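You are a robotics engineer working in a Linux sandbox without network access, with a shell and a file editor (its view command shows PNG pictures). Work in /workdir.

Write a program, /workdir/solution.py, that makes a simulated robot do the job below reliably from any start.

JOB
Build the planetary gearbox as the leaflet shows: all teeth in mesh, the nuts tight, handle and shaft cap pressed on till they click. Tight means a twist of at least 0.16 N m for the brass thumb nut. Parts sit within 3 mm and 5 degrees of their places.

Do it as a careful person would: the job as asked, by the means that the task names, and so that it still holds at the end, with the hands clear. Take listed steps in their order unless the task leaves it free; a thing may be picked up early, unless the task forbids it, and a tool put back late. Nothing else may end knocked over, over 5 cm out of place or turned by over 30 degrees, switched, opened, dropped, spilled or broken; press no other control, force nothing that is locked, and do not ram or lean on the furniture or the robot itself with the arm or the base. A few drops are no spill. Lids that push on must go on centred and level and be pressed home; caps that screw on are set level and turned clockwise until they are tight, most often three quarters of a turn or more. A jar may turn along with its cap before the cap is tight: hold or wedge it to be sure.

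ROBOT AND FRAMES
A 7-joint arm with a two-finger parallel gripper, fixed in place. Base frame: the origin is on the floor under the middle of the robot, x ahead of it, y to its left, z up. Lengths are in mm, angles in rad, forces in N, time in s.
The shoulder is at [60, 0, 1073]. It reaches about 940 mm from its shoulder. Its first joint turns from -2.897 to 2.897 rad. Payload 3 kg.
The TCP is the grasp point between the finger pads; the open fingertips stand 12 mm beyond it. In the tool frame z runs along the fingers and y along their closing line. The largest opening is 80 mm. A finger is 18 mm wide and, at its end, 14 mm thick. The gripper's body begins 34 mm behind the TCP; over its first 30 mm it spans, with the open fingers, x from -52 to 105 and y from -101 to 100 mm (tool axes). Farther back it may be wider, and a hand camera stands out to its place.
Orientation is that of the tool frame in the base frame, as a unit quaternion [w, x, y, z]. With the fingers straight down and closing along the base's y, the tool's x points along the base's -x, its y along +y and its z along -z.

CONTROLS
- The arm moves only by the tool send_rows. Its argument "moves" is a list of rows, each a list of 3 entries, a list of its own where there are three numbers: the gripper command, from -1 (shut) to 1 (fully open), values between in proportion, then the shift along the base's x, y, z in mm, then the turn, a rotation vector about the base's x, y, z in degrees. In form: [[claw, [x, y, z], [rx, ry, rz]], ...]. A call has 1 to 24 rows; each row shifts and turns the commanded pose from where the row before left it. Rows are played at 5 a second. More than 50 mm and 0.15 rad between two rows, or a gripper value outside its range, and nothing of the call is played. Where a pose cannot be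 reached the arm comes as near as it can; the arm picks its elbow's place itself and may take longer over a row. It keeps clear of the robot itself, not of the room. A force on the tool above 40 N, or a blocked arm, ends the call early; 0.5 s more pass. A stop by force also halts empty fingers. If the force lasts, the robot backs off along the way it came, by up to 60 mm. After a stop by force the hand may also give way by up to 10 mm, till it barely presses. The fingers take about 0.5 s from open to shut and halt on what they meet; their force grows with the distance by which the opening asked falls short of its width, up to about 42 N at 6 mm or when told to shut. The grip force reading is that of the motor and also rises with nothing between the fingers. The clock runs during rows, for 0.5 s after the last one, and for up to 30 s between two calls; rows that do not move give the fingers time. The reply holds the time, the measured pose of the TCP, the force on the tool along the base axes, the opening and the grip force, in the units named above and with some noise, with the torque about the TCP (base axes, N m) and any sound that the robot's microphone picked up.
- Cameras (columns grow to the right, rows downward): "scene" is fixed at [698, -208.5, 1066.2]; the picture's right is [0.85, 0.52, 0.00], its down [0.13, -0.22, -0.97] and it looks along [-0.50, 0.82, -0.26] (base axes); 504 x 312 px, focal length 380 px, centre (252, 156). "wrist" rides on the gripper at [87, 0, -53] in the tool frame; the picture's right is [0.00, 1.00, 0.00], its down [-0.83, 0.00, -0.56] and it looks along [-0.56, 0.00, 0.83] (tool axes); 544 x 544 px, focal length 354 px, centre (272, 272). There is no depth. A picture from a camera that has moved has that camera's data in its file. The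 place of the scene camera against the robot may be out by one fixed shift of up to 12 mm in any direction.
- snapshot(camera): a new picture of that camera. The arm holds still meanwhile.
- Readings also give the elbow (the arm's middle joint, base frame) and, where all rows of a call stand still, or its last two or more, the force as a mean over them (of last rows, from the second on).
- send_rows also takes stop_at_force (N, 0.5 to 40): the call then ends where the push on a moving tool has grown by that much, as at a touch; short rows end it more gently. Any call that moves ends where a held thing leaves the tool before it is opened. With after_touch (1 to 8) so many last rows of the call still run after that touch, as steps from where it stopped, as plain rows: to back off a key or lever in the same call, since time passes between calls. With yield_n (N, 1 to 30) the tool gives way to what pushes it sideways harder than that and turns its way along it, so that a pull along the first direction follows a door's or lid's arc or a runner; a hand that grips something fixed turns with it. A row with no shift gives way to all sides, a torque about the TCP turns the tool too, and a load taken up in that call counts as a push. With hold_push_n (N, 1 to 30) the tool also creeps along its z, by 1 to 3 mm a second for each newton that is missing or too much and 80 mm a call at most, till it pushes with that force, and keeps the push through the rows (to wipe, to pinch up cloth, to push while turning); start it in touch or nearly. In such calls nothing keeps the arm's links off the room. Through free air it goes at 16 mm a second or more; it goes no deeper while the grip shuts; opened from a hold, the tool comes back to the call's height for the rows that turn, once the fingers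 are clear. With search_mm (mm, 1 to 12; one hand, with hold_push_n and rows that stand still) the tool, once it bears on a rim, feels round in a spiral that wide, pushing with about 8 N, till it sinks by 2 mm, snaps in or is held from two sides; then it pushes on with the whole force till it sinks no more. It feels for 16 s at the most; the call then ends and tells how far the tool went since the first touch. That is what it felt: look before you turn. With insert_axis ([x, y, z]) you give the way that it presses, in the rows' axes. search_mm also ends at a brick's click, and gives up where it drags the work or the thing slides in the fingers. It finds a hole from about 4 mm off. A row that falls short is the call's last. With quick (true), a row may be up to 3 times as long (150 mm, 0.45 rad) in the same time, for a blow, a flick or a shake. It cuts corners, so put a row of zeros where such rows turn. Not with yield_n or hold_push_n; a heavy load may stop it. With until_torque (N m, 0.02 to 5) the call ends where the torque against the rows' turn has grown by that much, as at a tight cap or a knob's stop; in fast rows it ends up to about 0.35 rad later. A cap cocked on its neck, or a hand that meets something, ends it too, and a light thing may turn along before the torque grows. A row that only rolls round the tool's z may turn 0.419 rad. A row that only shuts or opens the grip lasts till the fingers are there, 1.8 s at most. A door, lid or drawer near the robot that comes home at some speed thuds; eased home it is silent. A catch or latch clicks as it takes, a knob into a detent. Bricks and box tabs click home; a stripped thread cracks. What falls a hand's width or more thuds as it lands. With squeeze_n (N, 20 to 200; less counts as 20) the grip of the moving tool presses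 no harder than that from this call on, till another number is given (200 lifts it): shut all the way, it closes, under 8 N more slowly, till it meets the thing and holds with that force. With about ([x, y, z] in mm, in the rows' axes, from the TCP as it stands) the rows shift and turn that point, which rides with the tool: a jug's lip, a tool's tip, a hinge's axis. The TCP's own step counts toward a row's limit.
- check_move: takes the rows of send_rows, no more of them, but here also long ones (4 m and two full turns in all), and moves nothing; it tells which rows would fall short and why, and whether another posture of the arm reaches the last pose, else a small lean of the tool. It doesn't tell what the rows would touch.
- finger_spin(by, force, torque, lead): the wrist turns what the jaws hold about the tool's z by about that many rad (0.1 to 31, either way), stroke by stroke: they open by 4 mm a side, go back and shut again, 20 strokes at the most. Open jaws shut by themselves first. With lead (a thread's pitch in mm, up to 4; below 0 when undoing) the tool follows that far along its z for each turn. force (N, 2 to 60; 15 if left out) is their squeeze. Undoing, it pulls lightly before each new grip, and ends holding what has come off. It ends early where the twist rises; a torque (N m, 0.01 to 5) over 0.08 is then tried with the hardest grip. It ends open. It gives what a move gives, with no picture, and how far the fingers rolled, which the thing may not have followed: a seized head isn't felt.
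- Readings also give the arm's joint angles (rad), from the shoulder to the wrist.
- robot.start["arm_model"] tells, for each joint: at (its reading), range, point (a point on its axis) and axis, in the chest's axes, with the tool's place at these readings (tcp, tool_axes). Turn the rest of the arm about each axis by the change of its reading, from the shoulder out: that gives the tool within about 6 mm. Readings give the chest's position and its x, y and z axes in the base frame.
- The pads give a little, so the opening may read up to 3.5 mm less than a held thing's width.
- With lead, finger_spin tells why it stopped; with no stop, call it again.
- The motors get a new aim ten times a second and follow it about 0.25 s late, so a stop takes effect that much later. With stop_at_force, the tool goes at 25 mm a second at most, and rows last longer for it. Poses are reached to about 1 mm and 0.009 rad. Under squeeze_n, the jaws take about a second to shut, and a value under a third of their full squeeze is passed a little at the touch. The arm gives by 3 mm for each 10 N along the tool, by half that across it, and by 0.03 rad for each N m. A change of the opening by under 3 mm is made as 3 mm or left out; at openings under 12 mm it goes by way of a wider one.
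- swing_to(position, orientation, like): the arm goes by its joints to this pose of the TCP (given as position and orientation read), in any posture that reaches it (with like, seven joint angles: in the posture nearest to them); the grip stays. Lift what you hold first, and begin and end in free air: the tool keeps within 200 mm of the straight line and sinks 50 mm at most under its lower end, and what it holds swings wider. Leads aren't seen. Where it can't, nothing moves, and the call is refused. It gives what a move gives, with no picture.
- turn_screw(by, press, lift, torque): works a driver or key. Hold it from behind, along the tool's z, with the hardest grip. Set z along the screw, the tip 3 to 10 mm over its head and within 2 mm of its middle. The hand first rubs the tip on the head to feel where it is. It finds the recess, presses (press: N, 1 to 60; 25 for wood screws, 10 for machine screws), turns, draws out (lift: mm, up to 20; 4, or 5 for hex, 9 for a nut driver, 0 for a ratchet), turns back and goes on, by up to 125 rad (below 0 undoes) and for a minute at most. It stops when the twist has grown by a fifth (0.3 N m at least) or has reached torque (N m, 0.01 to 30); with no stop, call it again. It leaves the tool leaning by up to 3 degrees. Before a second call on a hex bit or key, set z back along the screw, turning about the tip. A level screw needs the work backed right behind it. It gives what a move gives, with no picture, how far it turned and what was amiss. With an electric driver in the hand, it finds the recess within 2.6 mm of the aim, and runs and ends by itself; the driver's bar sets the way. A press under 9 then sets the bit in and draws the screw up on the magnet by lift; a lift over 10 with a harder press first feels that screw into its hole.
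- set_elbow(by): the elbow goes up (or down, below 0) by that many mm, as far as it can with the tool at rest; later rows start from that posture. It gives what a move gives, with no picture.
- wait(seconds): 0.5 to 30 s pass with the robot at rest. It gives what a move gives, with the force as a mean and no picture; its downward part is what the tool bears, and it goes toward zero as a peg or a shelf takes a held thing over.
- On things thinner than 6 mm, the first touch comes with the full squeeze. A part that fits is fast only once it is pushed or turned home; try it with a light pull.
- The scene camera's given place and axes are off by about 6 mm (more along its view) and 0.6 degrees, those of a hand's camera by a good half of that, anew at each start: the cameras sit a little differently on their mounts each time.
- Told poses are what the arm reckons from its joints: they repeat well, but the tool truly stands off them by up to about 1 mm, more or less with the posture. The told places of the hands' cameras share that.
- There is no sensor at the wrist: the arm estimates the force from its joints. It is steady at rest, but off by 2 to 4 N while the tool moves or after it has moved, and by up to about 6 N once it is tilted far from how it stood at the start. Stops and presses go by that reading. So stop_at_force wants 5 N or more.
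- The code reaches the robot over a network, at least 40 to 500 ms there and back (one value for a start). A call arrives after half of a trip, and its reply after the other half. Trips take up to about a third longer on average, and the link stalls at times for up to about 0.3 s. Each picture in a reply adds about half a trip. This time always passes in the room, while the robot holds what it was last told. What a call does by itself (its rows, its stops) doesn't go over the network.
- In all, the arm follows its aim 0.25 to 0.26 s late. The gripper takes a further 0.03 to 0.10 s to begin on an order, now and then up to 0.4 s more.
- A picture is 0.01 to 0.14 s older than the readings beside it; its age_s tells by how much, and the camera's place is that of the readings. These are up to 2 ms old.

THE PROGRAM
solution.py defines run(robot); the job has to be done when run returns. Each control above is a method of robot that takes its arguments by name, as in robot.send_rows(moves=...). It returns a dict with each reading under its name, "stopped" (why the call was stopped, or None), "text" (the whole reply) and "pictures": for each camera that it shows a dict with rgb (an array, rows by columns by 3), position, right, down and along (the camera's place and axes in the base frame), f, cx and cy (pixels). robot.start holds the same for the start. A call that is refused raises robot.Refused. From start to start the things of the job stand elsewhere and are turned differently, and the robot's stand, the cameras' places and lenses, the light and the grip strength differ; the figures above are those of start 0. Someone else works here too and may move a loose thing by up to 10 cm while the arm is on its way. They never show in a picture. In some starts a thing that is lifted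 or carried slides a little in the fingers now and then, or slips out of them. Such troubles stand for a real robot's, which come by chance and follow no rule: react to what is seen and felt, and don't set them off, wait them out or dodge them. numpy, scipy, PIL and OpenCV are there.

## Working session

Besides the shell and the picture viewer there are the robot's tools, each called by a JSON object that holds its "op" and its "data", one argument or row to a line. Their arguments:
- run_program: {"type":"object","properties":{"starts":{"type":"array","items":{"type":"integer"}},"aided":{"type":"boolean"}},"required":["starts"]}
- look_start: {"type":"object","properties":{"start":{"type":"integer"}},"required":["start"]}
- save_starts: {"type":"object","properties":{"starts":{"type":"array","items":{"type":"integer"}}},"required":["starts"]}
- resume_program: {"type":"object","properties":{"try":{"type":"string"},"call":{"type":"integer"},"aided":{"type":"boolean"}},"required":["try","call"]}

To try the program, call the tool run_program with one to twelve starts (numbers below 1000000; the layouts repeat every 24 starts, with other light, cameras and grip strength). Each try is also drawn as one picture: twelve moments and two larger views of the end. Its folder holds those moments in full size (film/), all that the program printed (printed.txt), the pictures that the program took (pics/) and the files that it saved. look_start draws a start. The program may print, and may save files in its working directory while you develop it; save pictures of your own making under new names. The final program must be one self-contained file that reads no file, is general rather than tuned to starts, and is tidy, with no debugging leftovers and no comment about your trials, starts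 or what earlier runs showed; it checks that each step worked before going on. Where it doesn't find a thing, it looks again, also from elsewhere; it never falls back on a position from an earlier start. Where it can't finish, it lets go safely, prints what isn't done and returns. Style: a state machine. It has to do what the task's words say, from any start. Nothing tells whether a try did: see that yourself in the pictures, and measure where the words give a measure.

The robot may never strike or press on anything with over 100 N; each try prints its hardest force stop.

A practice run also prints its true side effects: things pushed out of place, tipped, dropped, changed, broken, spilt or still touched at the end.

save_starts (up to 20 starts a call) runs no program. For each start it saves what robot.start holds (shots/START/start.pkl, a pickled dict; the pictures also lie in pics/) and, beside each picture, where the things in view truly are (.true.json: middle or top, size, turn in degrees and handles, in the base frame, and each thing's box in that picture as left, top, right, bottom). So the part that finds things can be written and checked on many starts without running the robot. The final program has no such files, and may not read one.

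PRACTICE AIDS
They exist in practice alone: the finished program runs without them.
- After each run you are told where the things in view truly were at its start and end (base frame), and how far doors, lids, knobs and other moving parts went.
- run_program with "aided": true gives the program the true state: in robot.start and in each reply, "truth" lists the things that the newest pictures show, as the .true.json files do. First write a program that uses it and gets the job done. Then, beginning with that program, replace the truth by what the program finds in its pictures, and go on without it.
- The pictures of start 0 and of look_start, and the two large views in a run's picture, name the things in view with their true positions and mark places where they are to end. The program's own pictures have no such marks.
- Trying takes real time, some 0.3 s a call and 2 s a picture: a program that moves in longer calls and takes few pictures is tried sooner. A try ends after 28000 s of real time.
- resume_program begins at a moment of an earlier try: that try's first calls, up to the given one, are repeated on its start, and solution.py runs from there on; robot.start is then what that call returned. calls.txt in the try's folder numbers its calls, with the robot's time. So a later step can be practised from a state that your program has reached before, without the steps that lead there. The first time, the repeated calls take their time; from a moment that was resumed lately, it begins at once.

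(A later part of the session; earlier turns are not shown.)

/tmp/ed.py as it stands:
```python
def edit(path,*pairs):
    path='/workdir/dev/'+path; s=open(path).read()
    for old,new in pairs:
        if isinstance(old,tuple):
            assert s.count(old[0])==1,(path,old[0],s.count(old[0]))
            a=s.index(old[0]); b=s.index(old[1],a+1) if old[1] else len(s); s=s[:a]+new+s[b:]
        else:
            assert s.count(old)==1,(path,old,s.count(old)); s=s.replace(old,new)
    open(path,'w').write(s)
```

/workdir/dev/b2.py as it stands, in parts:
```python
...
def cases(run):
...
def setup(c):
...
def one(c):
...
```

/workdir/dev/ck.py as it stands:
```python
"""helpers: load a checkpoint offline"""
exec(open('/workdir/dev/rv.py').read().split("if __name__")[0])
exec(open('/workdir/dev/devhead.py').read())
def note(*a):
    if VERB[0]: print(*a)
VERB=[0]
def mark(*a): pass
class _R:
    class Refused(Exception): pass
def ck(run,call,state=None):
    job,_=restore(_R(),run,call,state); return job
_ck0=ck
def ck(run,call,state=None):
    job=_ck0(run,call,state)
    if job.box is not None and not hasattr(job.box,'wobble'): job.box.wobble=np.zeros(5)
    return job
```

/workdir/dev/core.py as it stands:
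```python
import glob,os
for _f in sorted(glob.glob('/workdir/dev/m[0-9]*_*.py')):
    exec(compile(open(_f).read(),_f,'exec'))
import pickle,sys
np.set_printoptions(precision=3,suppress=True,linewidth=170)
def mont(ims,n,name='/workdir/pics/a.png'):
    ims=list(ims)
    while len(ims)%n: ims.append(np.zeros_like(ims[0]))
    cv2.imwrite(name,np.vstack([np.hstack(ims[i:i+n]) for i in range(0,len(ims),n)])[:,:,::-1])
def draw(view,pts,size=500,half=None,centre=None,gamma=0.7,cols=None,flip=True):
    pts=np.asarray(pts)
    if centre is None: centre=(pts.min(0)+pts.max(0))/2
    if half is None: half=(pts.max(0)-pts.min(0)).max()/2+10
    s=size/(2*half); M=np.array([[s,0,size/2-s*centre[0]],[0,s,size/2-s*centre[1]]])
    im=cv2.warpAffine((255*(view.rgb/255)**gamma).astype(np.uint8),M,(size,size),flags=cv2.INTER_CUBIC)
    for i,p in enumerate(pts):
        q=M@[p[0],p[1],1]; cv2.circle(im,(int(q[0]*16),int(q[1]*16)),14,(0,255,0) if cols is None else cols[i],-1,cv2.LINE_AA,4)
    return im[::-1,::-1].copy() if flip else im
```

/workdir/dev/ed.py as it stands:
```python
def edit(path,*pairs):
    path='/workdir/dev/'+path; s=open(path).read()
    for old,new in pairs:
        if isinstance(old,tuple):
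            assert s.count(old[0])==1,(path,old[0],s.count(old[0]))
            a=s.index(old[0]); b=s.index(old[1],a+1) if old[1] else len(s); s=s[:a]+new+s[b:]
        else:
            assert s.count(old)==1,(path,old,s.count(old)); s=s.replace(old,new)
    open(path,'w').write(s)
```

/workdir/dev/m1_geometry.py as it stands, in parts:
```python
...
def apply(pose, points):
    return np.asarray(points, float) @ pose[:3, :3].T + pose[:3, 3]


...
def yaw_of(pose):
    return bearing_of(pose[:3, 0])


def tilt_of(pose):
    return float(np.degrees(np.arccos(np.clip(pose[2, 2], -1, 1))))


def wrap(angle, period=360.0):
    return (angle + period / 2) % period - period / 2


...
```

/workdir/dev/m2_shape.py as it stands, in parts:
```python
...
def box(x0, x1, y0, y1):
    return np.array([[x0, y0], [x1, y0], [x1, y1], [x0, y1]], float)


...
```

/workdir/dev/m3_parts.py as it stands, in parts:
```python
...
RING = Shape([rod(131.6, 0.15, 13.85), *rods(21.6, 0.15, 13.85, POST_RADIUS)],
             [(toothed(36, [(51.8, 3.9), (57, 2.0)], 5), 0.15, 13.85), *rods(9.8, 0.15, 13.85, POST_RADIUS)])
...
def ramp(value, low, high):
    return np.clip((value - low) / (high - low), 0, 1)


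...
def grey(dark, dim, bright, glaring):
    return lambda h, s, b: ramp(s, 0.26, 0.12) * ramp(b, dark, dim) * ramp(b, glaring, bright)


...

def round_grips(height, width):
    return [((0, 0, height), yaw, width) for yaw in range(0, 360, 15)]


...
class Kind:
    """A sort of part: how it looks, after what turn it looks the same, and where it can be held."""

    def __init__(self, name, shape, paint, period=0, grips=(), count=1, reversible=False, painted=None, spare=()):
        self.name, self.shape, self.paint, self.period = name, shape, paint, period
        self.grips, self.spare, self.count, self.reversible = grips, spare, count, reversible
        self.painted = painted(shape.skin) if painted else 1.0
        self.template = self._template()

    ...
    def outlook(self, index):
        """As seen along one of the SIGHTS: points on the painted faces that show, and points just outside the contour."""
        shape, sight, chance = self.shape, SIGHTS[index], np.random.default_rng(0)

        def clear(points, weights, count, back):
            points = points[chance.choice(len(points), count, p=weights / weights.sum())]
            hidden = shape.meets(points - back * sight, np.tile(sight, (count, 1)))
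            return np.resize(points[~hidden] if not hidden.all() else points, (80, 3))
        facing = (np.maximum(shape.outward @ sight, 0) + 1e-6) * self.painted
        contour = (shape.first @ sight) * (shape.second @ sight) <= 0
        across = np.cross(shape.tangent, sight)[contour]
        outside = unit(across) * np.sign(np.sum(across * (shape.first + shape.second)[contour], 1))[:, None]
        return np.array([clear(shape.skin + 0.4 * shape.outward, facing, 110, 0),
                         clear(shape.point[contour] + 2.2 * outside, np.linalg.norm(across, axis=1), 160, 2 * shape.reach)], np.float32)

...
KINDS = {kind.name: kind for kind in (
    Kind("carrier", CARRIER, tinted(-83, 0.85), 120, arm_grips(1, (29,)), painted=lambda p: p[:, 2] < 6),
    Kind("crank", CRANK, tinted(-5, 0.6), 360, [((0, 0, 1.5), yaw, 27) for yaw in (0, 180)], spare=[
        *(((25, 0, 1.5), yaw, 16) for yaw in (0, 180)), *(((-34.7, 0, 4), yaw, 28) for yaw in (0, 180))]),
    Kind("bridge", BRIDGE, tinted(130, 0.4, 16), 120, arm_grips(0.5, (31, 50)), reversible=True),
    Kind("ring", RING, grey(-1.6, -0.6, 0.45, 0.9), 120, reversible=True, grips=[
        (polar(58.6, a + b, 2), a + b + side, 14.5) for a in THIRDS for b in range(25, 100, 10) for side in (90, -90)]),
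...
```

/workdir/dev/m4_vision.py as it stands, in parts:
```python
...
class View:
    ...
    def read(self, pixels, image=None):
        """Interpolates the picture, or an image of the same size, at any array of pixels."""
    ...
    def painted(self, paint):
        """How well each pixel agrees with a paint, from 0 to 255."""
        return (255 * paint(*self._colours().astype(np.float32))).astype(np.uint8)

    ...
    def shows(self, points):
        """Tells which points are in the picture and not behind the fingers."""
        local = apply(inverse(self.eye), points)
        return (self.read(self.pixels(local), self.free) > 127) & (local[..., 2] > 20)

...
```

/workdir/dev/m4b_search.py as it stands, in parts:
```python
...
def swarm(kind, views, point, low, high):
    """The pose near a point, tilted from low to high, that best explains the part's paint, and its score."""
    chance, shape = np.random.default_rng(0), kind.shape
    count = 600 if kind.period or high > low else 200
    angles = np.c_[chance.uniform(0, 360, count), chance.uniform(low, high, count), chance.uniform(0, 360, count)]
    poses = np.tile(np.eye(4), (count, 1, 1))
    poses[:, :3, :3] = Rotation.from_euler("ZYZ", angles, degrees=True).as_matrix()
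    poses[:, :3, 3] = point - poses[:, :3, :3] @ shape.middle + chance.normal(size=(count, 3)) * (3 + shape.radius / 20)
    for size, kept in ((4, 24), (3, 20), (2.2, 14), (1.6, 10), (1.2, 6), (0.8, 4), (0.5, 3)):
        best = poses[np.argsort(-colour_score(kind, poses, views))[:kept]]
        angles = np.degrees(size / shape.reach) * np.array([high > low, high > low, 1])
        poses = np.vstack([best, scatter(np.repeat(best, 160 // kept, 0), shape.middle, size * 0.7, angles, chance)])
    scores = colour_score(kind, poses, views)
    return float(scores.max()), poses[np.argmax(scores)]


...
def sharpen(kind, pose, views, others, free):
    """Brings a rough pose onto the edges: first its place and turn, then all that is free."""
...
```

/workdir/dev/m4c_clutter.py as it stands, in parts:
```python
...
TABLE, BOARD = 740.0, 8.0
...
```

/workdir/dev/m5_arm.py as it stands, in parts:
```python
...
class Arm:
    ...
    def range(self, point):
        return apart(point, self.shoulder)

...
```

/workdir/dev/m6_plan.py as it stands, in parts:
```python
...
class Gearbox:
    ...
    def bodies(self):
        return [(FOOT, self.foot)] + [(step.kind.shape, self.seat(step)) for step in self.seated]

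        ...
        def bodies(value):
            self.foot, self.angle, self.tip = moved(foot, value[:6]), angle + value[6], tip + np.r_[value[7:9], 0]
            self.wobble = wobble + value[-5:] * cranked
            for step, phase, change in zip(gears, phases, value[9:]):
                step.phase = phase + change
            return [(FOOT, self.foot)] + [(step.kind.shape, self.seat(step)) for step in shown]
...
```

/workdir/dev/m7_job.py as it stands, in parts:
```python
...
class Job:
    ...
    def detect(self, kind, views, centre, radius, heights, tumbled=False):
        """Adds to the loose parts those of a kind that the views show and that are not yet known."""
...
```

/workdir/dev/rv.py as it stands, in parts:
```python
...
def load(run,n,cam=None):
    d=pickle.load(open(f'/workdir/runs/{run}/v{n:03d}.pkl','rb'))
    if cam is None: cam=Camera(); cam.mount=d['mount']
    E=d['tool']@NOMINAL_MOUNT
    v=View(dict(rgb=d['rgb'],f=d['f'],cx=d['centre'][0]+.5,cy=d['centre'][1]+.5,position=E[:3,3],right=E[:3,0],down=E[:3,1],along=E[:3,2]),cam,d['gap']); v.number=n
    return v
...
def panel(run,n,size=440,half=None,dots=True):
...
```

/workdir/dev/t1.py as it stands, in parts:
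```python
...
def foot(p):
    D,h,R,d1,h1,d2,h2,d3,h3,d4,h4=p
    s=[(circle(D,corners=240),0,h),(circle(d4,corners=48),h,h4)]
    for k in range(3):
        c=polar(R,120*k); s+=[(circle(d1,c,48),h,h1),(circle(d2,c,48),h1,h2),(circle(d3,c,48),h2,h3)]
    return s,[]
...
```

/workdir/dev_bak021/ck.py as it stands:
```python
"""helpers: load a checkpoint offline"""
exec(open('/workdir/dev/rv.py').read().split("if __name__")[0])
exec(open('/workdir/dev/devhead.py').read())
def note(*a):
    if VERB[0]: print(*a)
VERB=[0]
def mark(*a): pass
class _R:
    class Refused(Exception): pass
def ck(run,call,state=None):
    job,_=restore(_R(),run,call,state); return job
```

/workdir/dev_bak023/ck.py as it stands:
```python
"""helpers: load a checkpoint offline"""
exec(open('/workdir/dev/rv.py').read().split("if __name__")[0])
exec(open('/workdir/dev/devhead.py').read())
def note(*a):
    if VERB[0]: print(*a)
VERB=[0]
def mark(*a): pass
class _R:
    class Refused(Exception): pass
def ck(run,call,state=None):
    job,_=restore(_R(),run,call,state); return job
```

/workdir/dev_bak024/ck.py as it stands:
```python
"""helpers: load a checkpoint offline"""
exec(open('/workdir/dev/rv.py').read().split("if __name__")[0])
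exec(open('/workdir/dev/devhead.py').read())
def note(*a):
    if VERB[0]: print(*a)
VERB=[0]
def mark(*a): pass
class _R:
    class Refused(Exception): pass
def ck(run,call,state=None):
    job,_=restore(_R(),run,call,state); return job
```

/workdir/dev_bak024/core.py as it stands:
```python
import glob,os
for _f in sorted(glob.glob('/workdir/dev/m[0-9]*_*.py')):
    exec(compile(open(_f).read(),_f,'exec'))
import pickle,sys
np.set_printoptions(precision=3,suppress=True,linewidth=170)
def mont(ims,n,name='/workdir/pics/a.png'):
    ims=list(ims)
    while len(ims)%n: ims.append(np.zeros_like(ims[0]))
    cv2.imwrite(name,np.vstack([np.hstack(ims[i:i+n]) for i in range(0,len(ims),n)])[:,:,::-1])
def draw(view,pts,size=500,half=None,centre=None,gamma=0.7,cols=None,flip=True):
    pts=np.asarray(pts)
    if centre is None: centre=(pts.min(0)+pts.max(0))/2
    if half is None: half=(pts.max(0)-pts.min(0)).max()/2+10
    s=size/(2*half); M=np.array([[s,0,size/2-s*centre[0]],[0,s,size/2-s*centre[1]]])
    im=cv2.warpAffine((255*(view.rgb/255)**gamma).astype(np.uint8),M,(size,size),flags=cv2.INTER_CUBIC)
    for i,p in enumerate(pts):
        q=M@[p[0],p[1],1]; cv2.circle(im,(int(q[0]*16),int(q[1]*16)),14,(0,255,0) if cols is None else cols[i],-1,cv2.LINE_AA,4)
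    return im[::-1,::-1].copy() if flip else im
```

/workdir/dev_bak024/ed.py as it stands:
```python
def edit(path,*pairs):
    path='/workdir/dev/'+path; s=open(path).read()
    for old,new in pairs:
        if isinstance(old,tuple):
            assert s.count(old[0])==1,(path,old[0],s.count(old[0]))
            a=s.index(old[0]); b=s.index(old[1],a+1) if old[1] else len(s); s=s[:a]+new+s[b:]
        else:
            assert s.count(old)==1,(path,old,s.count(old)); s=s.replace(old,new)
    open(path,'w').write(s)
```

View /workdir/pics/a.png

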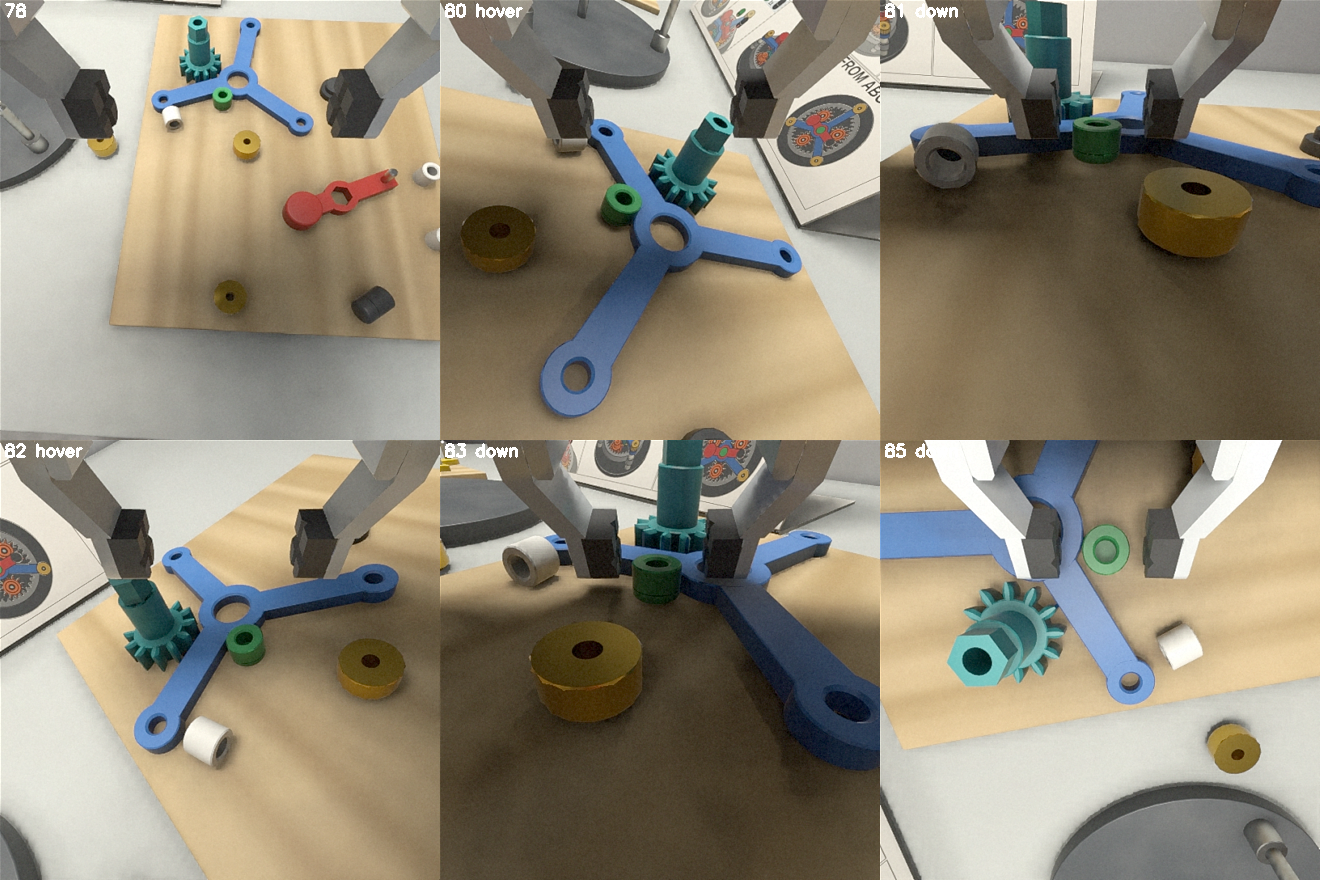

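```bash
cd /workdir; python dev/lg.py 024_start29 645 737 | cut -c1-190 | grep -v "seen handle [^(]*False\|True$" | grep -v "^SETB" | tr '\n' '|' | sed 's/|VIEW/ V/g' | tr '|' '\n' | head -70
```

```text
===== choose handle 1227.0 call 645
PLAN handle 13 ((0.2), array([530.16, 46.8 , 768.85, -0.63, -0. , 0. ]))
no checkpoint Can't pickle <class '<run_path>.K'>: import of module '<run_path>' failed
===== approach handle 1227.0 call 645 V 181
RESIGHT [-0.8 1.62 2.05 0.16 0.15 0. ] 0.70 [0.53] V 182
DOWN [-1.66 2.8 0.56 0.42 0.19 0. ] 0.48 [421.35 389.38 748.41]
no checkpoint Can't pickle <class '<run_path>.K'>: import of module '<run_path>' failed
===== take handle 1237.7 call 652
no checkpoint Can't pickle <class '<run_path>.K'>: import of module '<run_path>' failed
===== carry handle 1240.0 call 654
wait {'seconds': 2} t1244.2 p[418.5, 440.6, 857.8] F[-0.1, 0.7, 0.9] T[-0.08, -0.1, -0.08] gap52.3 q7 -0.17 mean force: [-0.02, 0.61, 0.85]
TESTDROP handle from foot 123
TRUTH dropped handle []
DROPPED
no checkpoint Can't pickle <class '<run_path>.K'>: import of module '<run_path>' failed
===== search handle 1244.2 call 657 V 183 V 184 V 185
BOX [ 0.22 -0.1 -0. -0. -0. -0.17 0. 0. 0. ] [0.77] angle 60.0 tip [0. 0. 0.]
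 seen handle [268.5 290.6 771.85] 0.19 (array([270.33, 289.03, 772.06]), 180, np.True_)
 seen handle [466.5 546.6 759.85] 0.56 (array([474.41, 555.91, 741.36]), 0, False)
 seen handle [370.5 442.6 819.85] 0.14 (array([371.59, 442.28, 803.75]), 0, np.False_)
 seen handle [476.5 556.6 747.85] 0.62 (array([465.21, 556.9 , 743.44]), 90, False)
 seen handle [402.5 450.6 747.85] 0.33 (array([406.78, 454.97, 730.62]), 0, np.False_)
 seen handle [356.5 504.6 747.85] 0.62 (array([346.88, 493.65, 737.91]), 61, False)
 seen handle [348.5 482.6 771.85] 0.22 (array([351.64, 489.75, 767.48]), 180, np.True_)
DETECT handle [] V 186 V 187 V 188
BOX [-0.01 -0.23 0.07 -0.01 -0. 0.12 0. 0. 0. ] [0.74] angle 60.0 tip [0. 0. 0.]
 seen handle [424.5 632.6 759.85] 0.44 (array([425.77, 636.75, 745.98]), 0, False)
 seen handle [424.5 616.6 771.85] 0.39 (array([425.55, 633.84, 774.2 ]), 180, np.True_)
 seen handle [424.5 646.6 747.85] 0.50 (array([426.43, 642.46, 742.03]), 0, np.True_)
 seen handle [318.5 564.6 747.85] 0.57 (array([320.65, 570.39, 724.65]), 14, False)
 seen handle [324.5 554.6 759.85] 0.42 (array([325.05, 565.86, 742.67]), 0, False)
 seen handle [406.5 452.6 747.85] 0.34 (array([405.39, 452.38, 733.77]), 0, np.False_)
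 seen handle [428.5 602.6 783.85] 0.28 (array([423.62, 615.76, 752.6 ]), 0, np.True_)
DETECT handle [(array([426.43, 642.46, 742.03]), 0)]
no checkpoint Can't pickle <class '<run_path>.K'>: import of module '<run_path>' failed
===== choose handle 1268.9 call 669
PLAN handle 13 None
PLAN handle 7 ((11.4), array([741.52, 60.27, 767.14, -12.15, 1.76, 7.84]))
no checkpoint Can't pickle <class '<run_path>.K'>: import of module '<run_path>' failed
===== tell_ends handle 1268.9 call 669 V 189
RESIGHT [ 0.08 -1.86 0.93 -0.08 -0.13 0. ] 0.30 [0.17]
no checkpoint Can't pickle <class '<run_path>.K'>: import of module '<run_path>' failed
===== choose handle 1288.7 call 671
PLAN handle 13 None
PLAN handle 7 None
no checkpoint Can't pickle <class '<run_path>.K'>: import of module '<run_path>' failed
===== make_way handle 1288.7 call 671
no checkpoint Can't pickle <class '<run_path>.K'>: import of module '<run_path>' failed
===== search handle 1288.7 call 671 V 190 V 191 V 192
BOX [-0.19 -0.31 -0.06 0.01 0. -0.02 0. 0. 0. ] [0.76] angle 60.0 tip [0. 0. 0.]
 seen handle [303.17 669.91 747.85] 0.35 (array([302.81, 669.86, 764.05]), 180, np.True_)
 seen handle [327.17 687.91 747.85] 0.31 (array([334.64, 684.52, 739. ]), 0, np.True_)
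 seen handle [345.17 693.91 747.85] 0.30 (array([343.65, 690.88, 764.69]), 180, np.True_)
 seen handle [397.17 671.91 747.85] 0.26 (array([394.69, 674.8 , 741.91]), 0, np.True_)
 seen handle [373.17 689.91 747.85] 0.32 (array([353.89, 684.27, 742.41]), 0, np.True_)
 seen handle [355.17 693.91 747.85] 0.32 (array([353.97, 684.5 , 742.11]), 0, np.True_)
 seen handle [427.17 627.91 759.85] 0.17 (array([426.67, 628.11, 741.58]), 0, False)
DETECT handle [] V 193 V 194 V 195
BOX [-0. 0. -0.05 0.01 -0. -0. 0. 0. 0. ] [0.76] angle 60.0 tip [0. 0. 0.]
 seen handle [389.17 459.91 795.85] 0.21 (array([392.09, 452.49, 792.07]), 180, np.True_)
 seen handle [407.17 451.91 747.85] 0.28 (array([406. , 452.92, 734.72]), 0, np.False_)
 seen handle [327.17 687.91 747.85] 0.35 (array([334.68, 683.91, 739.31]), 0, np.True_)
 seen handle [337.17 691.91 747.85] 0.35 (array([334.7 , 683.81, 739.42]), 0, np.True_)
 seen handle [303.17 669.91 747.85] 0.40 (array([297.5 , 673.34, 763.46]), 133, np.True_)
 seen handle [297.17 659.91 747.85] 0.32 (array([302.86, 655.57, 739.39]), 0, np.True_)
 seen handle [427.17 627.91 759.85] 0.16 (array([426.37, 623.59, 751.53]), 0, np.True_)
DETECT handle [(array([297.5 , 673.34, 763.46]), 133)]
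no checkpoint Can't pickle <class '<run_path>.K'>: import of module '<run_path>' failed
===== choose handle 1315.5 call 683
PLAN handle 13 None
```

```bash
cd /workdir; python dev/rv.py 024_start29 183 184 185 186 187 188 -w -n
```

```text
(no output)
```

View /workdir/pics/a.png

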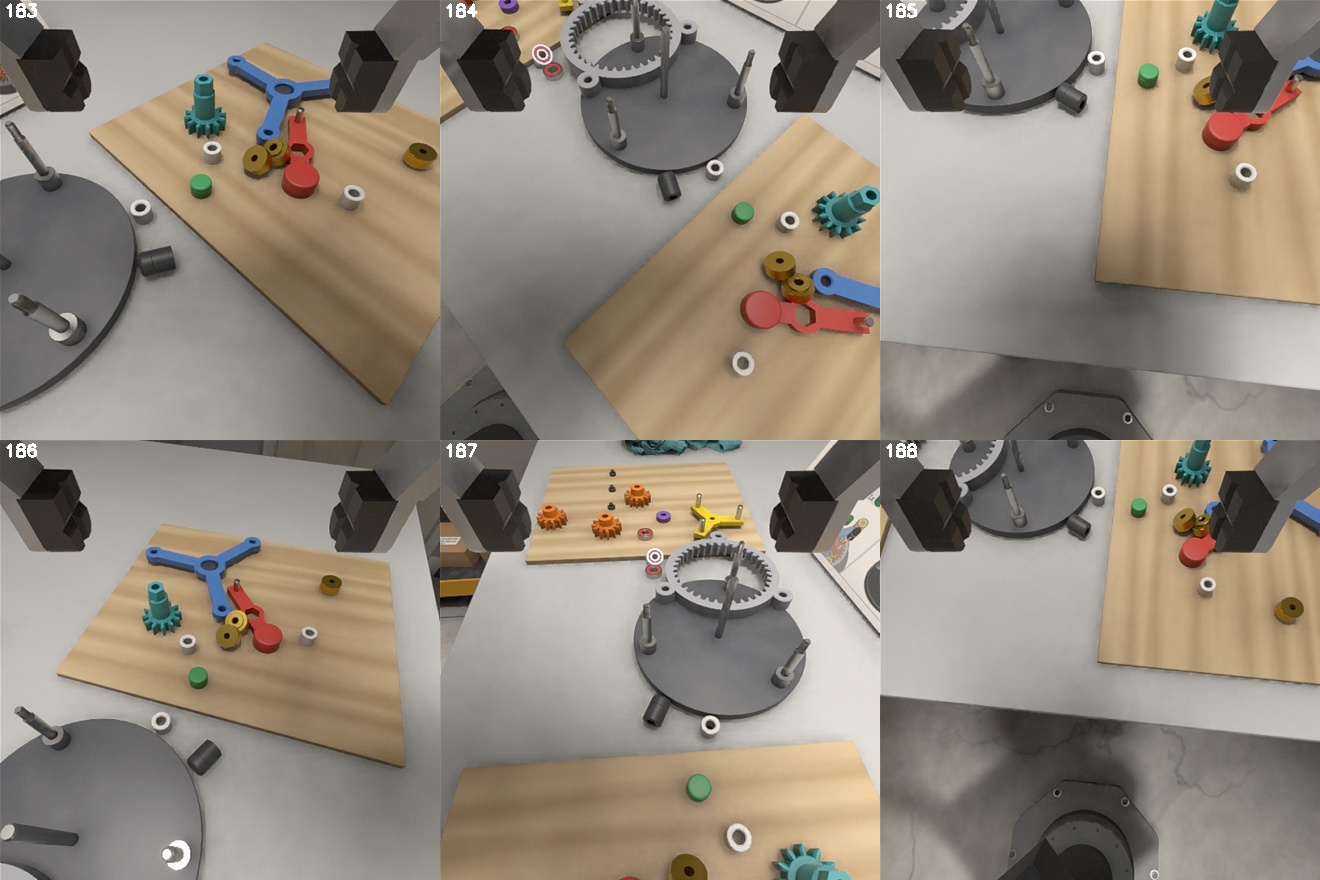

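```bash
cd /workdir; OMP_NUM_THREADS=1 python dev/b2.py | awk '/NONE/ || $(NF-2)+0>4 || !/mm/' | cut -c1-200; python dev/lg.py 024_start27 703 846 | cut -c1-150 | grep -v "no check\|^SETB\|^BOX\|^PLAN\|seen nut.* 0\.[0-2]" | tr '\n' '|' | sed 's/|VIEW/ V/g; s/array//g; s/np\.//g' | tr '|' '\n' | head -70
```

```text
26   75 v26  bridge   2s [692.  18. 763.] 14 | 18 mm 14
26  107 v34  cap      1s [566.  96. 757.] 90 | 
26  181 v52  nut      1s [621. 134. 747.] 0 | 176 mm 0
26  259 v70  cap      1s [708. 161. 747.] 180 | 
26  409 v109 handle   1s [658.  11. 761.] 0 | 
26  477 v125 nut      6s [621. 134. 747.] 0 | 175 mm 0
26  629 v159 nut      4s [621. 134. 747.] 0 | 67 mm 41
26  721 v188 nut      4s [645. 129. 746.] 180 | 
26  845 v223 carrier  1s [731. 420. 766.] 12 | 7 mm 12
26  875 v230 ring     1s NONE [([667.0, 270.0, 789.0], 30), ([554.0, 302.0, 743.0], 180)]
26 1060 v307 collar   1s NONE [([635.0, 352.0, 750.0], 90)]
27  205 v54  nut      1s [550. 489. 752.] 90 | 97 mm 0
27  272 v71  ring     4s [298. 819. 756.] 0 | 9 mm 0
27  336 v86  cap      1s [538. 347. 755.] 0 | 
27  442 v125 carrier  1s [382. 683. 763.] 13 | 7 mm 13
27  514 v156 bridge   2s [617. 517. 752.] 0 | 17 mm 0
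27  555 v168 handle   1s [606. 468. 761.] 0 | 
27  589 v176 cap      1s [513. 441. 748.] 180 | 
27  657 v192 nut      3s NONE []
27  927 v294 crank    1s NONE [([640.0, 412.0, 762.0], 90)]
29   77 v30  nut      6s [501. 323. 755.] 0 | 
29  223 v77  ring     3s [353. 629. 759.] 2 | 10 mm 2
29  353 v109 cap      1s [458. 416. 754.] 0 | 
29  594 v167 cap      2s NONE []
29  657 v183 handle   5s NONE []
29  846 v242 carrier  1s [306. 695. 775.] 1 | 8 mm 2
29  877 v249 bridge   1s [604. 433. 752.] 0 | 19 mm 0
29  938 v263 nut      6s [497. 382. 759.] 39 | 
===== search nut 1165.8 call 703 V 206 V 207 V 208
 seen nut [546.4 437.3 759.6] 0.67 (([546.55, 436.83, 748.44]), 0, False_)
DETECT nut [] V 209 V 210 V 211
 seen nut [546.4 437.3 759.6] 0.69 (([546.68, 436.69, 747.89]), 0, False_)
 seen nut [388.4 683.3 759.6] 0.31 (([385.66, 674.6 , 754.08]), 90, True_)
 seen nut [414.4 697.3 759.6] 0.43 (([408.67, 696.78, 743.95]), 0, True_)
 seen nut [420.4 683.3 771.6] 0.49 (([414.35, 689.31, 753.37]), 37, True_)
 seen nut [376.4 667.3 747.6] 0.55 (([382.34, 647.9 , 746.9 ]), 90, False_)
 seen nut [406.4 653.3 783.6] 0.37 (([397.27, 665.45, 759.38]), 0, False_)
 seen nut [442.4 651.3 795.6] 0.40 (([433.09, 653.87, 787.27]), 30, True_)
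DETECT nut [(([414.35, 689.31, 753.37]), 37)]
===== choose nut 1190.0 call 715
===== approach nut 1190.0 call 715 V 212
RESIGHT [ 3.17 -4.11 -0.74 -3.18 -2.18 1.16] 0.19 [0.48]
===== search nut 1204.2 call 717 V 213 V 214 V 215
 seen nut [413.61 693.16 759.6 ] 0.30 (([416.03, 685.26, 761.56]), 90, True_)
DETECT nut [] V 216 V 217 V 218
 seen nut [413.61 693.16 759.6 ] 0.33 (([418.38, 686.27, 762.8 ]), 90, True_)
 seen nut [521.61 519.16 783.6 ] 0.37 (([529.51, 516.8 , 786.68]), 104, True_)
DETECT nut [(([529.51, 516.8 , 786.68]), 104)]
===== choose nut 1228.1 call 729
===== approach nut 1228.1 call 729 V 219
RESIGHT [-0.16 -4.13 -0.02 3.29 -0.37 -1.95] 0.33 [0.]
===== search nut 1241.2 call 731 V 220 V 221 V 222
 seen nut [546.39 436.64 759.6 ] 0.68 (([546.5 , 436.81, 748.83]), 0, False_)
DETECT nut [] V 223 V 224 V 225
 seen nut [546.39 436.64 759.6 ] 0.68 (([546.5 , 436.81, 748.83]), 0, False_)
 seen nut [414.39 698.64 759.6 ] 0.49 (([415.28, 689.99, 755.33]), 36, True_)
 seen nut [418.39 684.64 771.6 ] 0.42 (([428.34, 688.72, 762.62]), 90, True_)
 seen nut [398.39 706.64 747.6 ] 0.45 (([404.48, 707.13, 739.55]), 40, False_)
 seen nut [390.39 672.64 759.6 ] 0.42 (([386.09, 666.98, 766.93]), 151, True_)
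 seen nut [412.39 644.64 795.6 ] 0.38 (([410.29, 643.94, 780.11]), 0, True_)
 seen nut [406.39 656.64 783.6 ] 0.36 (([397.56, 666.28, 760.59]), 0, False_)
DETECT nut [(([415.28, 689.99, 755.33]), 36)]
===== choose nut 1263.2 call 743
===== approach nut 1263.2 call 743 V 226
RESIGHT [-2.62 0.09 1.2 0.33 1.15 -1.23] 0.19 [0.23]
===== search nut 1276.4 call 745 V 227 V 228 V 229
 seen nut [395.25 685.19 759.6 ] 0.31 (([384.32, 682.58, 748. ]), 0, True_)
 seen nut [413.25 693.19 759.6 ] 0.35 (([412.68, 699.53, 763.99]), 105, True_)
DETECT nut [] V 230 V 231 V 232
 seen nut [415.25 693.19 759.6 ] 0.32 (([418.89, 686.57, 761.99]), 90, True_)
 seen nut [397.25 687.19 759.6 ] 0.32 (([385.56, 683. , 743.01]), 0, True_)
 seen nut [521.25 519.19 783.6 ] 0.30 (([518.66, 502.69, 769.56]), 69, True_)
DETECT nut [] V 233 V 234 V 235 V 236 V 237 V 238 V 239 V 240 V 241 V 242 V 243 V 244
 seen nut [547.03 436.23 759.6 ] 0.71 (([546.88, 436.77, 748.07]), 0, False_)
 seen nut [395.03 686.23 759.6 ] 0.31 (([385.2 , 683.13, 743.88]), 0, True_)
 seen nut [415.03 694.23 759.6 ] 0.33 (([419.34, 686.38, 762.09]), 90, True_)
 seen nut [-48.97 738.23 747.6 ] 0.35 (([-58.35, 739.33, 747.04]), 123, False_)
 seen nut [-84.97 698.23 747.6 ] 0.39 (([-82.98, 705.95, 756.25]), 121, True_)
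 seen nut [-68.97 716.23 747.6 ] 0.38 (([-63.06, 710.84, 749.41]), 58, True_)
 seen nut [-64.97 696.23 779.6 ] 0.32 (([-57.45, 705.87, 760.23]), 52, True_)
DETECT nut [(([-82.98, 705.95, 756.25]), 121)]
===== choose nut 1328.6 call 781
===== approach nut 1328.6 call 781 V 245
RESIGHT [-2.84 -5.09 0.5 0.14 -0.87 1.58] 0.11 [0.04]
===== search nut 1346.0 call 784 V 246 V 247 V 248
 seen nut [-185.02 552.05 747.6 ] 0.33 (([-195.31, 556.02, 747.07]), 119, False_)
 seen nut [-133.02 838.05 819.6 ] 0.32 (([-149.35, 841.97, 817.61]), 90, False_)
 seen nut [-151.02 592.05 747.6 ] 0.35 (([-155.47, 600.81, 743.93]), 119, False_)
 seen nut [-197.02 658.05 747.6 ] 0.30 (([-192.67, 658.13, 734.2 ]), 65, False_)
DETECT nut [] V 249 V 250 V 251
DETECT nut [] V 252 V 253 V 254 V 255 V 256 V 257 V 258 V 259 V 260 V 261 V 262 V 263
 seen nut [546.69 436.56 759.6 ] 0.73 (([546.89, 436.74, 747.73]), 0, False_)
 seen nut [360.69 710.56 747.6 ] 0.44 (([358.17, 704.28, 743.03]), 0, False_)
 seen nut [392.69 684.56 759.6 ] 0.35 (([385.47, 683.63, 746.51]), 0, True_)
 seen nut [414.69 694.56 759.6 ] 0.34 (([416.21, 685.88, 761.04]), 90, True_)
DETECT nut [] V 264 V 265 V 266 V 267 V 268 V 269 V 270 V 271 V 272 V 273 V 274
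 seen nut [546.69 436.56 759.6 ] 0.67 (([546.81, 436.95, 747.65]), 0, False_)
 seen nut [360.69 710.56 747.6 ] 0.44 (([358.19, 704.3 , 742.99]), 0, False_)
```

```bash
cd /workdir; cat > /tmp/t3.py <<'EOF'
import sys; sys.argv=['x']
exec(open('/workdir/dev/b2.py').read().split("if __name__")[0])
VERB[0]=1
ims=[]
for run,call in (('024_start26',1060),('024_start27',657),('024_start29',594)):
    c=[c for c in cases(run) if c[1]==call][0]
    print(one(c)); ims+=[panel(run,n,330,272,False) for n in range(c[3],c[3]+4)]
mont(ims,4)
EOF
python /tmp/t3.py | cut -c1-200
```

```text
BOX [ 0.32 -0.16  0.1   0.   -0.   -0.    0.    0.    0.  ] [0.74] angle 60.0 tip [0. 0. 0.]
  seen collar [635.7  353.8  747.72] 0.0 False
  seen collar [621.7  353.8  771.72] 0.0 False
DETECT collar []
26 1060 v307 collar   1s NONE [([635.0, 352.0, 750.0], 90)]
BOX [ 0.19 -0.48 -0.11 -0.01 -0.   -0.41  0.    0.    0.  ] [0.79] angle 60.0 tip [0. 0. 0.]
  seen nut [559.4 443.9 807.6] 0.12645271950740705 (array([568.9 , 447.92, 801.4 ]), 90, np.False_)
  seen nut [551.4 409.9 819.6] 0.09394208712905867 (array([545.67, 409.51, 814.01]), 0, np.False_)
  seen nut [527.4 473.9 795.6] 0.196969628706439 (array([525.92, 467.77, 790.94]), 30, np.False_)
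  seen nut [413.4 585.9 819.6] 0.0 False
DETECT nut []
27  657 v192 nut      3s NONE []
BOX [-0.19 -0.18  0.14 -0.    0.   -0.06  0.    0.    0.  ] [0.8] angle 60.0 tip [0. 0. 0.]
  seen cap [411.9  399.8  795.85] 0.0 False
  seen cap [547.9  431.8  747.85] 0.0 False
  seen cap [543.9  441.8  747.85] 0.0 False
  seen cap [537.9  427.8  759.85] 0.0 False
DETECT cap []
29  594 v167 cap      2s NONE []
```

View /workdir/pics/a.png

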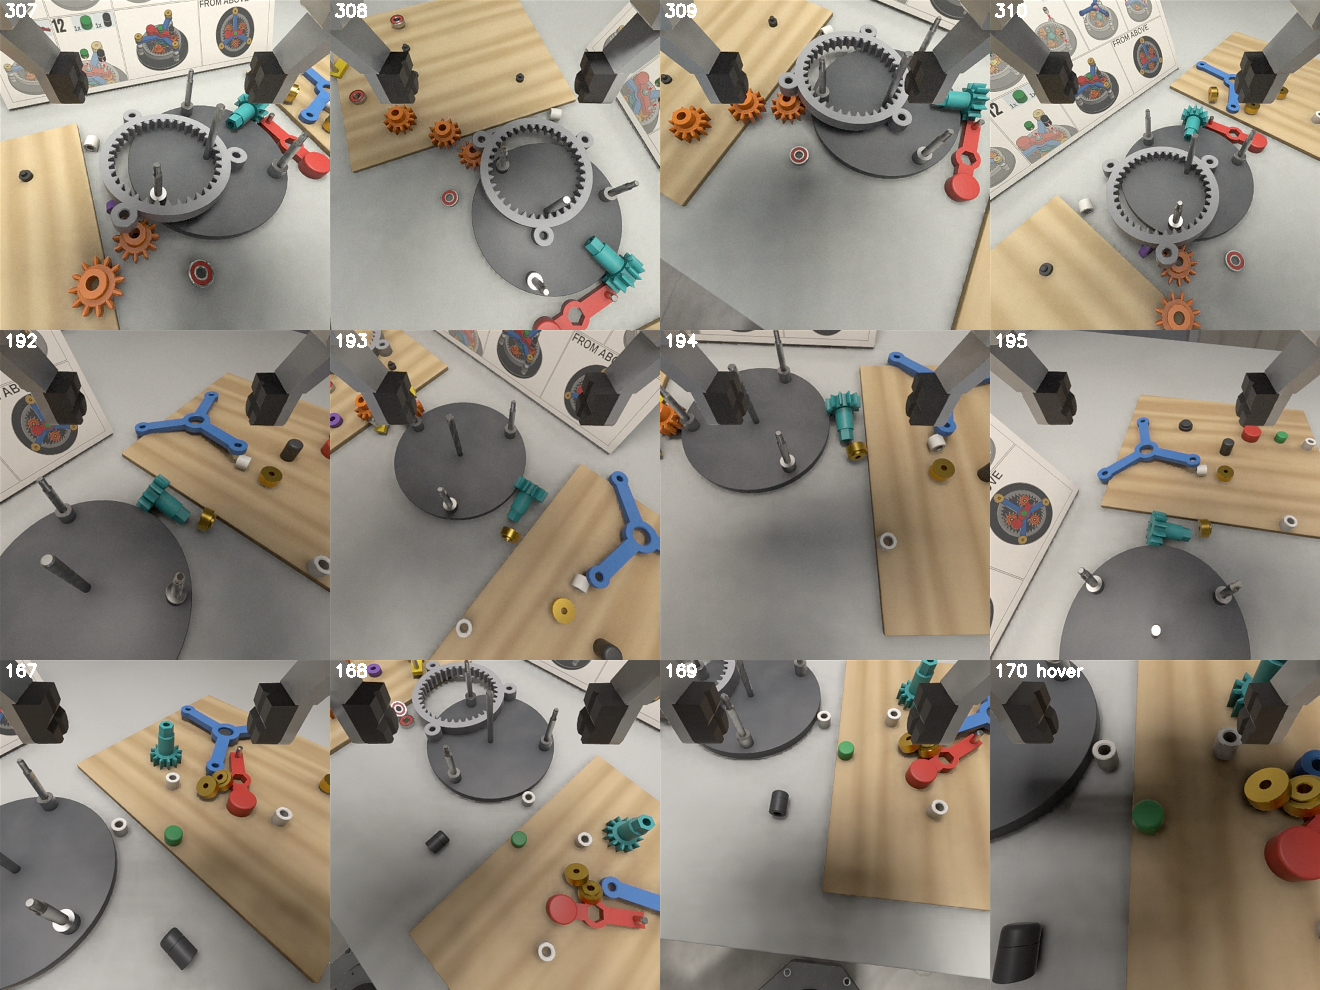

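```bash
cd /workdir; cat > /tmp/t4.py <<'EOF'
exec(open('/workdir/dev/ck.py').read())
def teeth(h,s,b):
    b=np.clip(b,-2,0.6)
    ripple=cv2.GaussianBlur(np.abs(cv2.GaussianBlur(b,(0,0),1)-cv2.GaussianBlur(b,(0,0),3)),(0,0),3)
    g=cv2.GaussianBlur(grey(-1.6,-0.6,0.45,0.9)(h,s,b).astype(np.float32),(0,0),3)
    return ramp(ripple,0.03,0.10)*ramp(g,0.1,0.4)
ims=[]
job=ck('024_start26',34,'choose')
for run,n in (('024_start26',230),('024_start26',231),('024_start27',71),('024_start29',77),('024_start4',8),('024_start0',9)):
    cam=ck(run,34 if run!='024_start4' else int(sorted(glob.glob(f'/workdir/runs/{run}/c*_choose.pkl'))[0].split('/c')[-1][:4]),'choose').arm.camera
    v=load(run,n,cam); ims+=[cv2.resize(v.rgb,(330,330),interpolation=cv2.INTER_AREA),cv2.resize(np.dstack([v.painted(teeth)]*3),(330,330))]
mont(ims,4)
EOF
python /tmp/t4.py
```

```text
(no output)
```

View /workdir/pics/a.png

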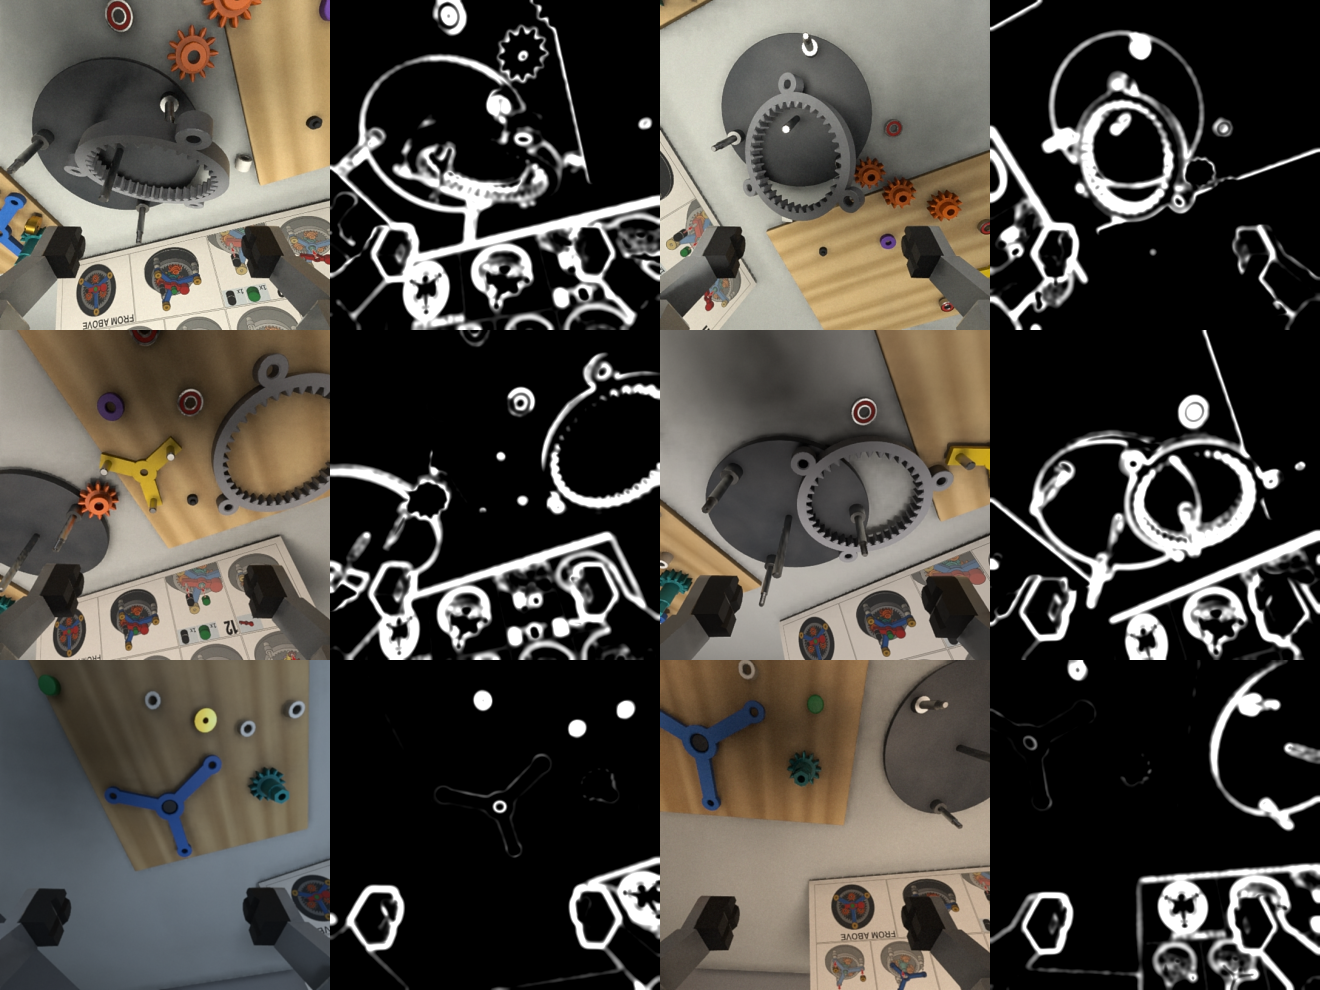

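```bash
cd /workdir; cp dev/m3_parts.py /tmp/m3_before_teeth.py; cat > /tmp/e3.py <<'EOF'
exec(open('/workdir/dev/ed.py').read())
edit('m3_parts.py',
('def round_grips(','''def teeth(h, s, b):
    """The ring gear is as grey as the table, so it is told by the ripple of its teeth."""
    def blurred(image, sigma):
        return cv2.GaussianBlur(image.astype(np.float32), (0, 0), sigma)
    ripple = blurred(np.abs(blurred(np.clip(b, -2, 0.6), 1) - blurred(np.clip(b, -2, 0.6), 3)), 2)
    return ramp(ripple, 0.01, 0.09) * ramp(blurred(grey(-1.6, -0.6, 0.45, 0.9)(h, s, b), 3), 0.1, 0.4)


def round_grips('''),
('painted=None, spare=()):','painted=None, spare=(), blur=2.2):'),
('self.painted = painted(shape.skin) if painted else 1.0','self.painted, self.blur = painted(shape.skin) if painted else 1.0, blur'),
('shape.point[contour] + 2.2 * outside','shape.point[contour] + self.blur * outside'),
('Kind("ring", RING, grey(-1.6, -0.6, 0.45, 0.9), 120, reversible=True, grips=[','Kind("ring", RING, teeth, 120, reversible=True, painted=lambda p: np.hypot(p[:, 0], p[:, 1]) < 57.5, blur=7, grips=['))
EOF
python /tmp/e3.py; cat > /tmp/t5.py <<'EOF'
import sys; sys.argv=['x']
exec(open('/workdir/dev/b2.py').read().split("if __name__")[0])
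VERB[0]=1
for run,call in (('024_start26',875),('024_start27',272),('024_start29',223)):
    c=[c for c in cases(run) if c[1]==call][0]
    print(one(c))
for run in '021_start3 021_start5 022_start2 022_start6 023_start7 024_start0 024_start1 024_start4 024_start7 024_start26 024_start27 024_start29'.split():
    f=sorted(glob.glob(f'/workdir/runs/{run}/c*_choose.pkl'))[0]; job=ck(run,int(f.split('/c')[-1][:4]),'choose'); n=len(VIEWS)
    kind=KINDS['ring']; old=[p for p in job.loose if p.kind is kind][0]; job.loose=[p for p in job.loose if p.kind.name in('carrier','crank','bridge')]; views=[load(run,k,job.arm.camera) for k in range(n-12,n)]
    new=job.detect(kind,views,job.box.foot[:3,3],560,[job.room.table+BOARD+min(0.6*kind.shape.top,16)])
    print(run,[(np.linalg.norm(p.middle-old.middle).round(1),round(wrap(yaw_of(p.pose)-yaw_of(old.pose),120),1)) for p in new])
EOF
python /tmp/t5.py | grep -v "^BOX\|^DETECT"| sed 's/array//g; s/np\.//g' | cut -c1-150
```

```text
  seen ring [674.   269.5  747.72] 0.2011555116778215 (([669.49, 263.29, 739.17]), 2, True_)
  seen ring [528.   315.5  747.72] 0.0 False
26  875 v230 ring     8s NONE [([667.0, 270.0, 789.0], 30), ([554.0, 302.0, 743.0], 180)]
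  seen ring [296.3 825.2 747.6] 0.6737590827492207 (([297.81, 819.45, 748.61]), 0, True_)
27  272 v71  ring     4s [298. 819. 756.] 0 | 9 mm 0
  seen ring [355.9  624.8  759.85] 0.6514779105976339 (([353.67, 629.29, 751.97]), 2, True_)
29  223 v77  ring     5s [354. 629. 759.] 2 | 10 mm 2
  seen ring [260.63 849.28 755.34] 0.6582883505379132 (([262.18, 850.32, 747.47]), 0, True_)
021_start3 [(float64(0.1), 0.0)]
  seen ring [160.82 791.42 756.01] 0.7681697989887257 (([161.2 , 793.48, 747.7 ]), 0, True_)
021_start5 [(float64(0.0), -0.0)]
  seen ring [669.01 558.82 756.81] 0.7507441339116929 (([670.09, 561.04, 749.11]), 0, True_)
022_start2 [(float64(0.1), -0.0)]
  seen ring [146.48 750.9  756.2 ] 0.7056481329053926 (([145.9 , 754.56, 748.51]), 0, True_)
022_start6 [(float64(0.0), 0.0)]
  seen ring [157.01 833.08 755.91] 0.6803742150526603 (([157.6 , 835.11, 747.75]), 0, True_)
023_start7 [(float64(0.0), 0.0)]
  seen ring [103.85 835.38 756.03] 0.6820701714870034 (([104.28, 837.25, 747.54]), 0, True_)
024_start0 [(float64(0.1), 0.0)]
  seen ring [177.96 773.08 756.15] 0.7319278254929928 (([177.25, 774.24, 748.36]), 0, True_)
024_start1 [(float64(0.0), -0.0)]
  seen ring [195.66 753.51 755.32] 0.5649883607465571 (([197.28, 757.24, 746.64]), 0, True_)
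  seen ring [443.66 649.51 755.32] 0.09318607459086264 (([434.34, 638.52, 761.66]), 0, True_)
  seen ring [ 81.66 741.51 755.32] 0.1321011267977556 (([102.34, 745.39, 747.12]), 28, False_)
  seen ring [213.66 867.51 755.32] 0.0 False
  seen ring [177.66 637.51 755.32] 0.08591229748035908 (([176.24, 643.59, 745.98]), 0, True_)
  seen ring [435.66 375.51 755.32] 0.07081311209821045 (([440.61, 382.84, 732.09]), 0, False_)
  seen ring [ 57.66 417.51 755.32] 0.0 False
024_start4 [(float64(0.3), -0.1)]
  seen ring [157.06 833.1  755.93] 0.689525825939603 (([157.69, 835.14, 747.81]), 0, True_)
024_start7 [(float64(0.0), -0.0)]
  seen ring [668.47 558.86 756.03] 0.7276005116076513 (([669.12, 560.93, 748.19]), 0, True_)
024_start26 [(float64(0.1), -0.0)]
  seen ring [260.82 850.92 755.91] 0.6911686592791698 (([261.41, 852.24, 747.96]), 0, True_)
024_start27 [(float64(0.1), -0.1)]
  seen ring [161.12 791.2  756.16] 0.6821493618323984 (([161.42, 793.53, 748.16]), 0, True_)
024_start29 [(float64(0.0), 0.0)]
```

```bash
cd /workdir; cat > /tmp/e4.py <<'EOF'
exec(open('/workdir/dev/ed.py').read())
edit('m4b_search.py',
('''    for size, kept in ((4, 24), (3, 20),''','''    leaning = shape.radius > 25 and high > low
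    poses[:, 2, 3] += leaning * chance.uniform(0, 0.8, count) * shape.radius * np.sin(np.radians(angles[:, 1]))
    for size, kept in ((10, 32), (8, 32), (6, 24)) * leaning + ((4, 24), (3, 20),'''))
EOF
python /tmp/e4.py; sed -i 's/^for run in .021_start3.*/for run in []:/' /tmp/t5.py; python /tmp/t5.py | grep -v "^BOX\|^DETECT"| sed 's/array//g; s/np\.//g' | cut -c1-150; cat > /tmp/t6.py <<'EOF'
import sys; sys.argv=['x']
exec(open('/workdir/dev/b2.py').read().split("if __name__")[0])
c=[c for c in cases('024_start26') if c[1]==875][0]
job,kind,views=setup(c); print([v.shows(np.array([667,270,789.])) for v in views])
for pt in ([674,269.5,747.7],[667,270,789.]):
  for lo,hi in ((3,28),(25,60)):
    col,P=swarm(kind,views,np.array(pt),lo,hi); Q,s=sharpen(kind,P,views,job.box.bodies(),True); print(lo,round(col,2),apply(P,RING.middle),tilt_of(P),'->',apply(Q,RING.middle),tilt_of(Q),s)
EOF
python /tmp/t6.py
```

```text
  seen ring [674.   269.5  747.72] 0.6797260974455951 (([667.87, 280.87, 785.57]), 30, True_)
26  875 v230 ring     6s [670. 279. 792.] 30 | 10 mm 30
  seen ring [296.3 825.2 747.6] 0.6736751632782458 (([297.81, 819.46, 748.6 ]), 0, True_)
27  272 v71  ring     4s [298. 819. 756.] 0 | 9 mm 0
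  seen ring [355.9  624.8  759.85] 0.6515456971802781 (([353.64, 629.34, 751.91]), 2, True_)
29  223 v77  ring     5s [353. 630. 759.] 2 | 10 mm 2
[np.True_, np.True_, np.True_]
3 0.57 [671.35 278.26 789.46] 31.284966603415217 -> [670.49 278.54 791.65] 29.918152517181788 0.6720667095699606
25 0.59 [671.86 277.81 788.76] 31.147645786778448 -> [670.49 278.56 791.66] 29.884455007985743 0.7095513923981934
3 0.59 [667.16 274.44 802.95] 37.36497758043692 -> [667.55 275.4  800.92] 37.390093545629085 0.24270879541764154
25 0.61 [660.46 262.2  827.64] 43.959073990691586 -> [661.62 263.74 823.74] 43.961546404724025 0.1835905659331965
```

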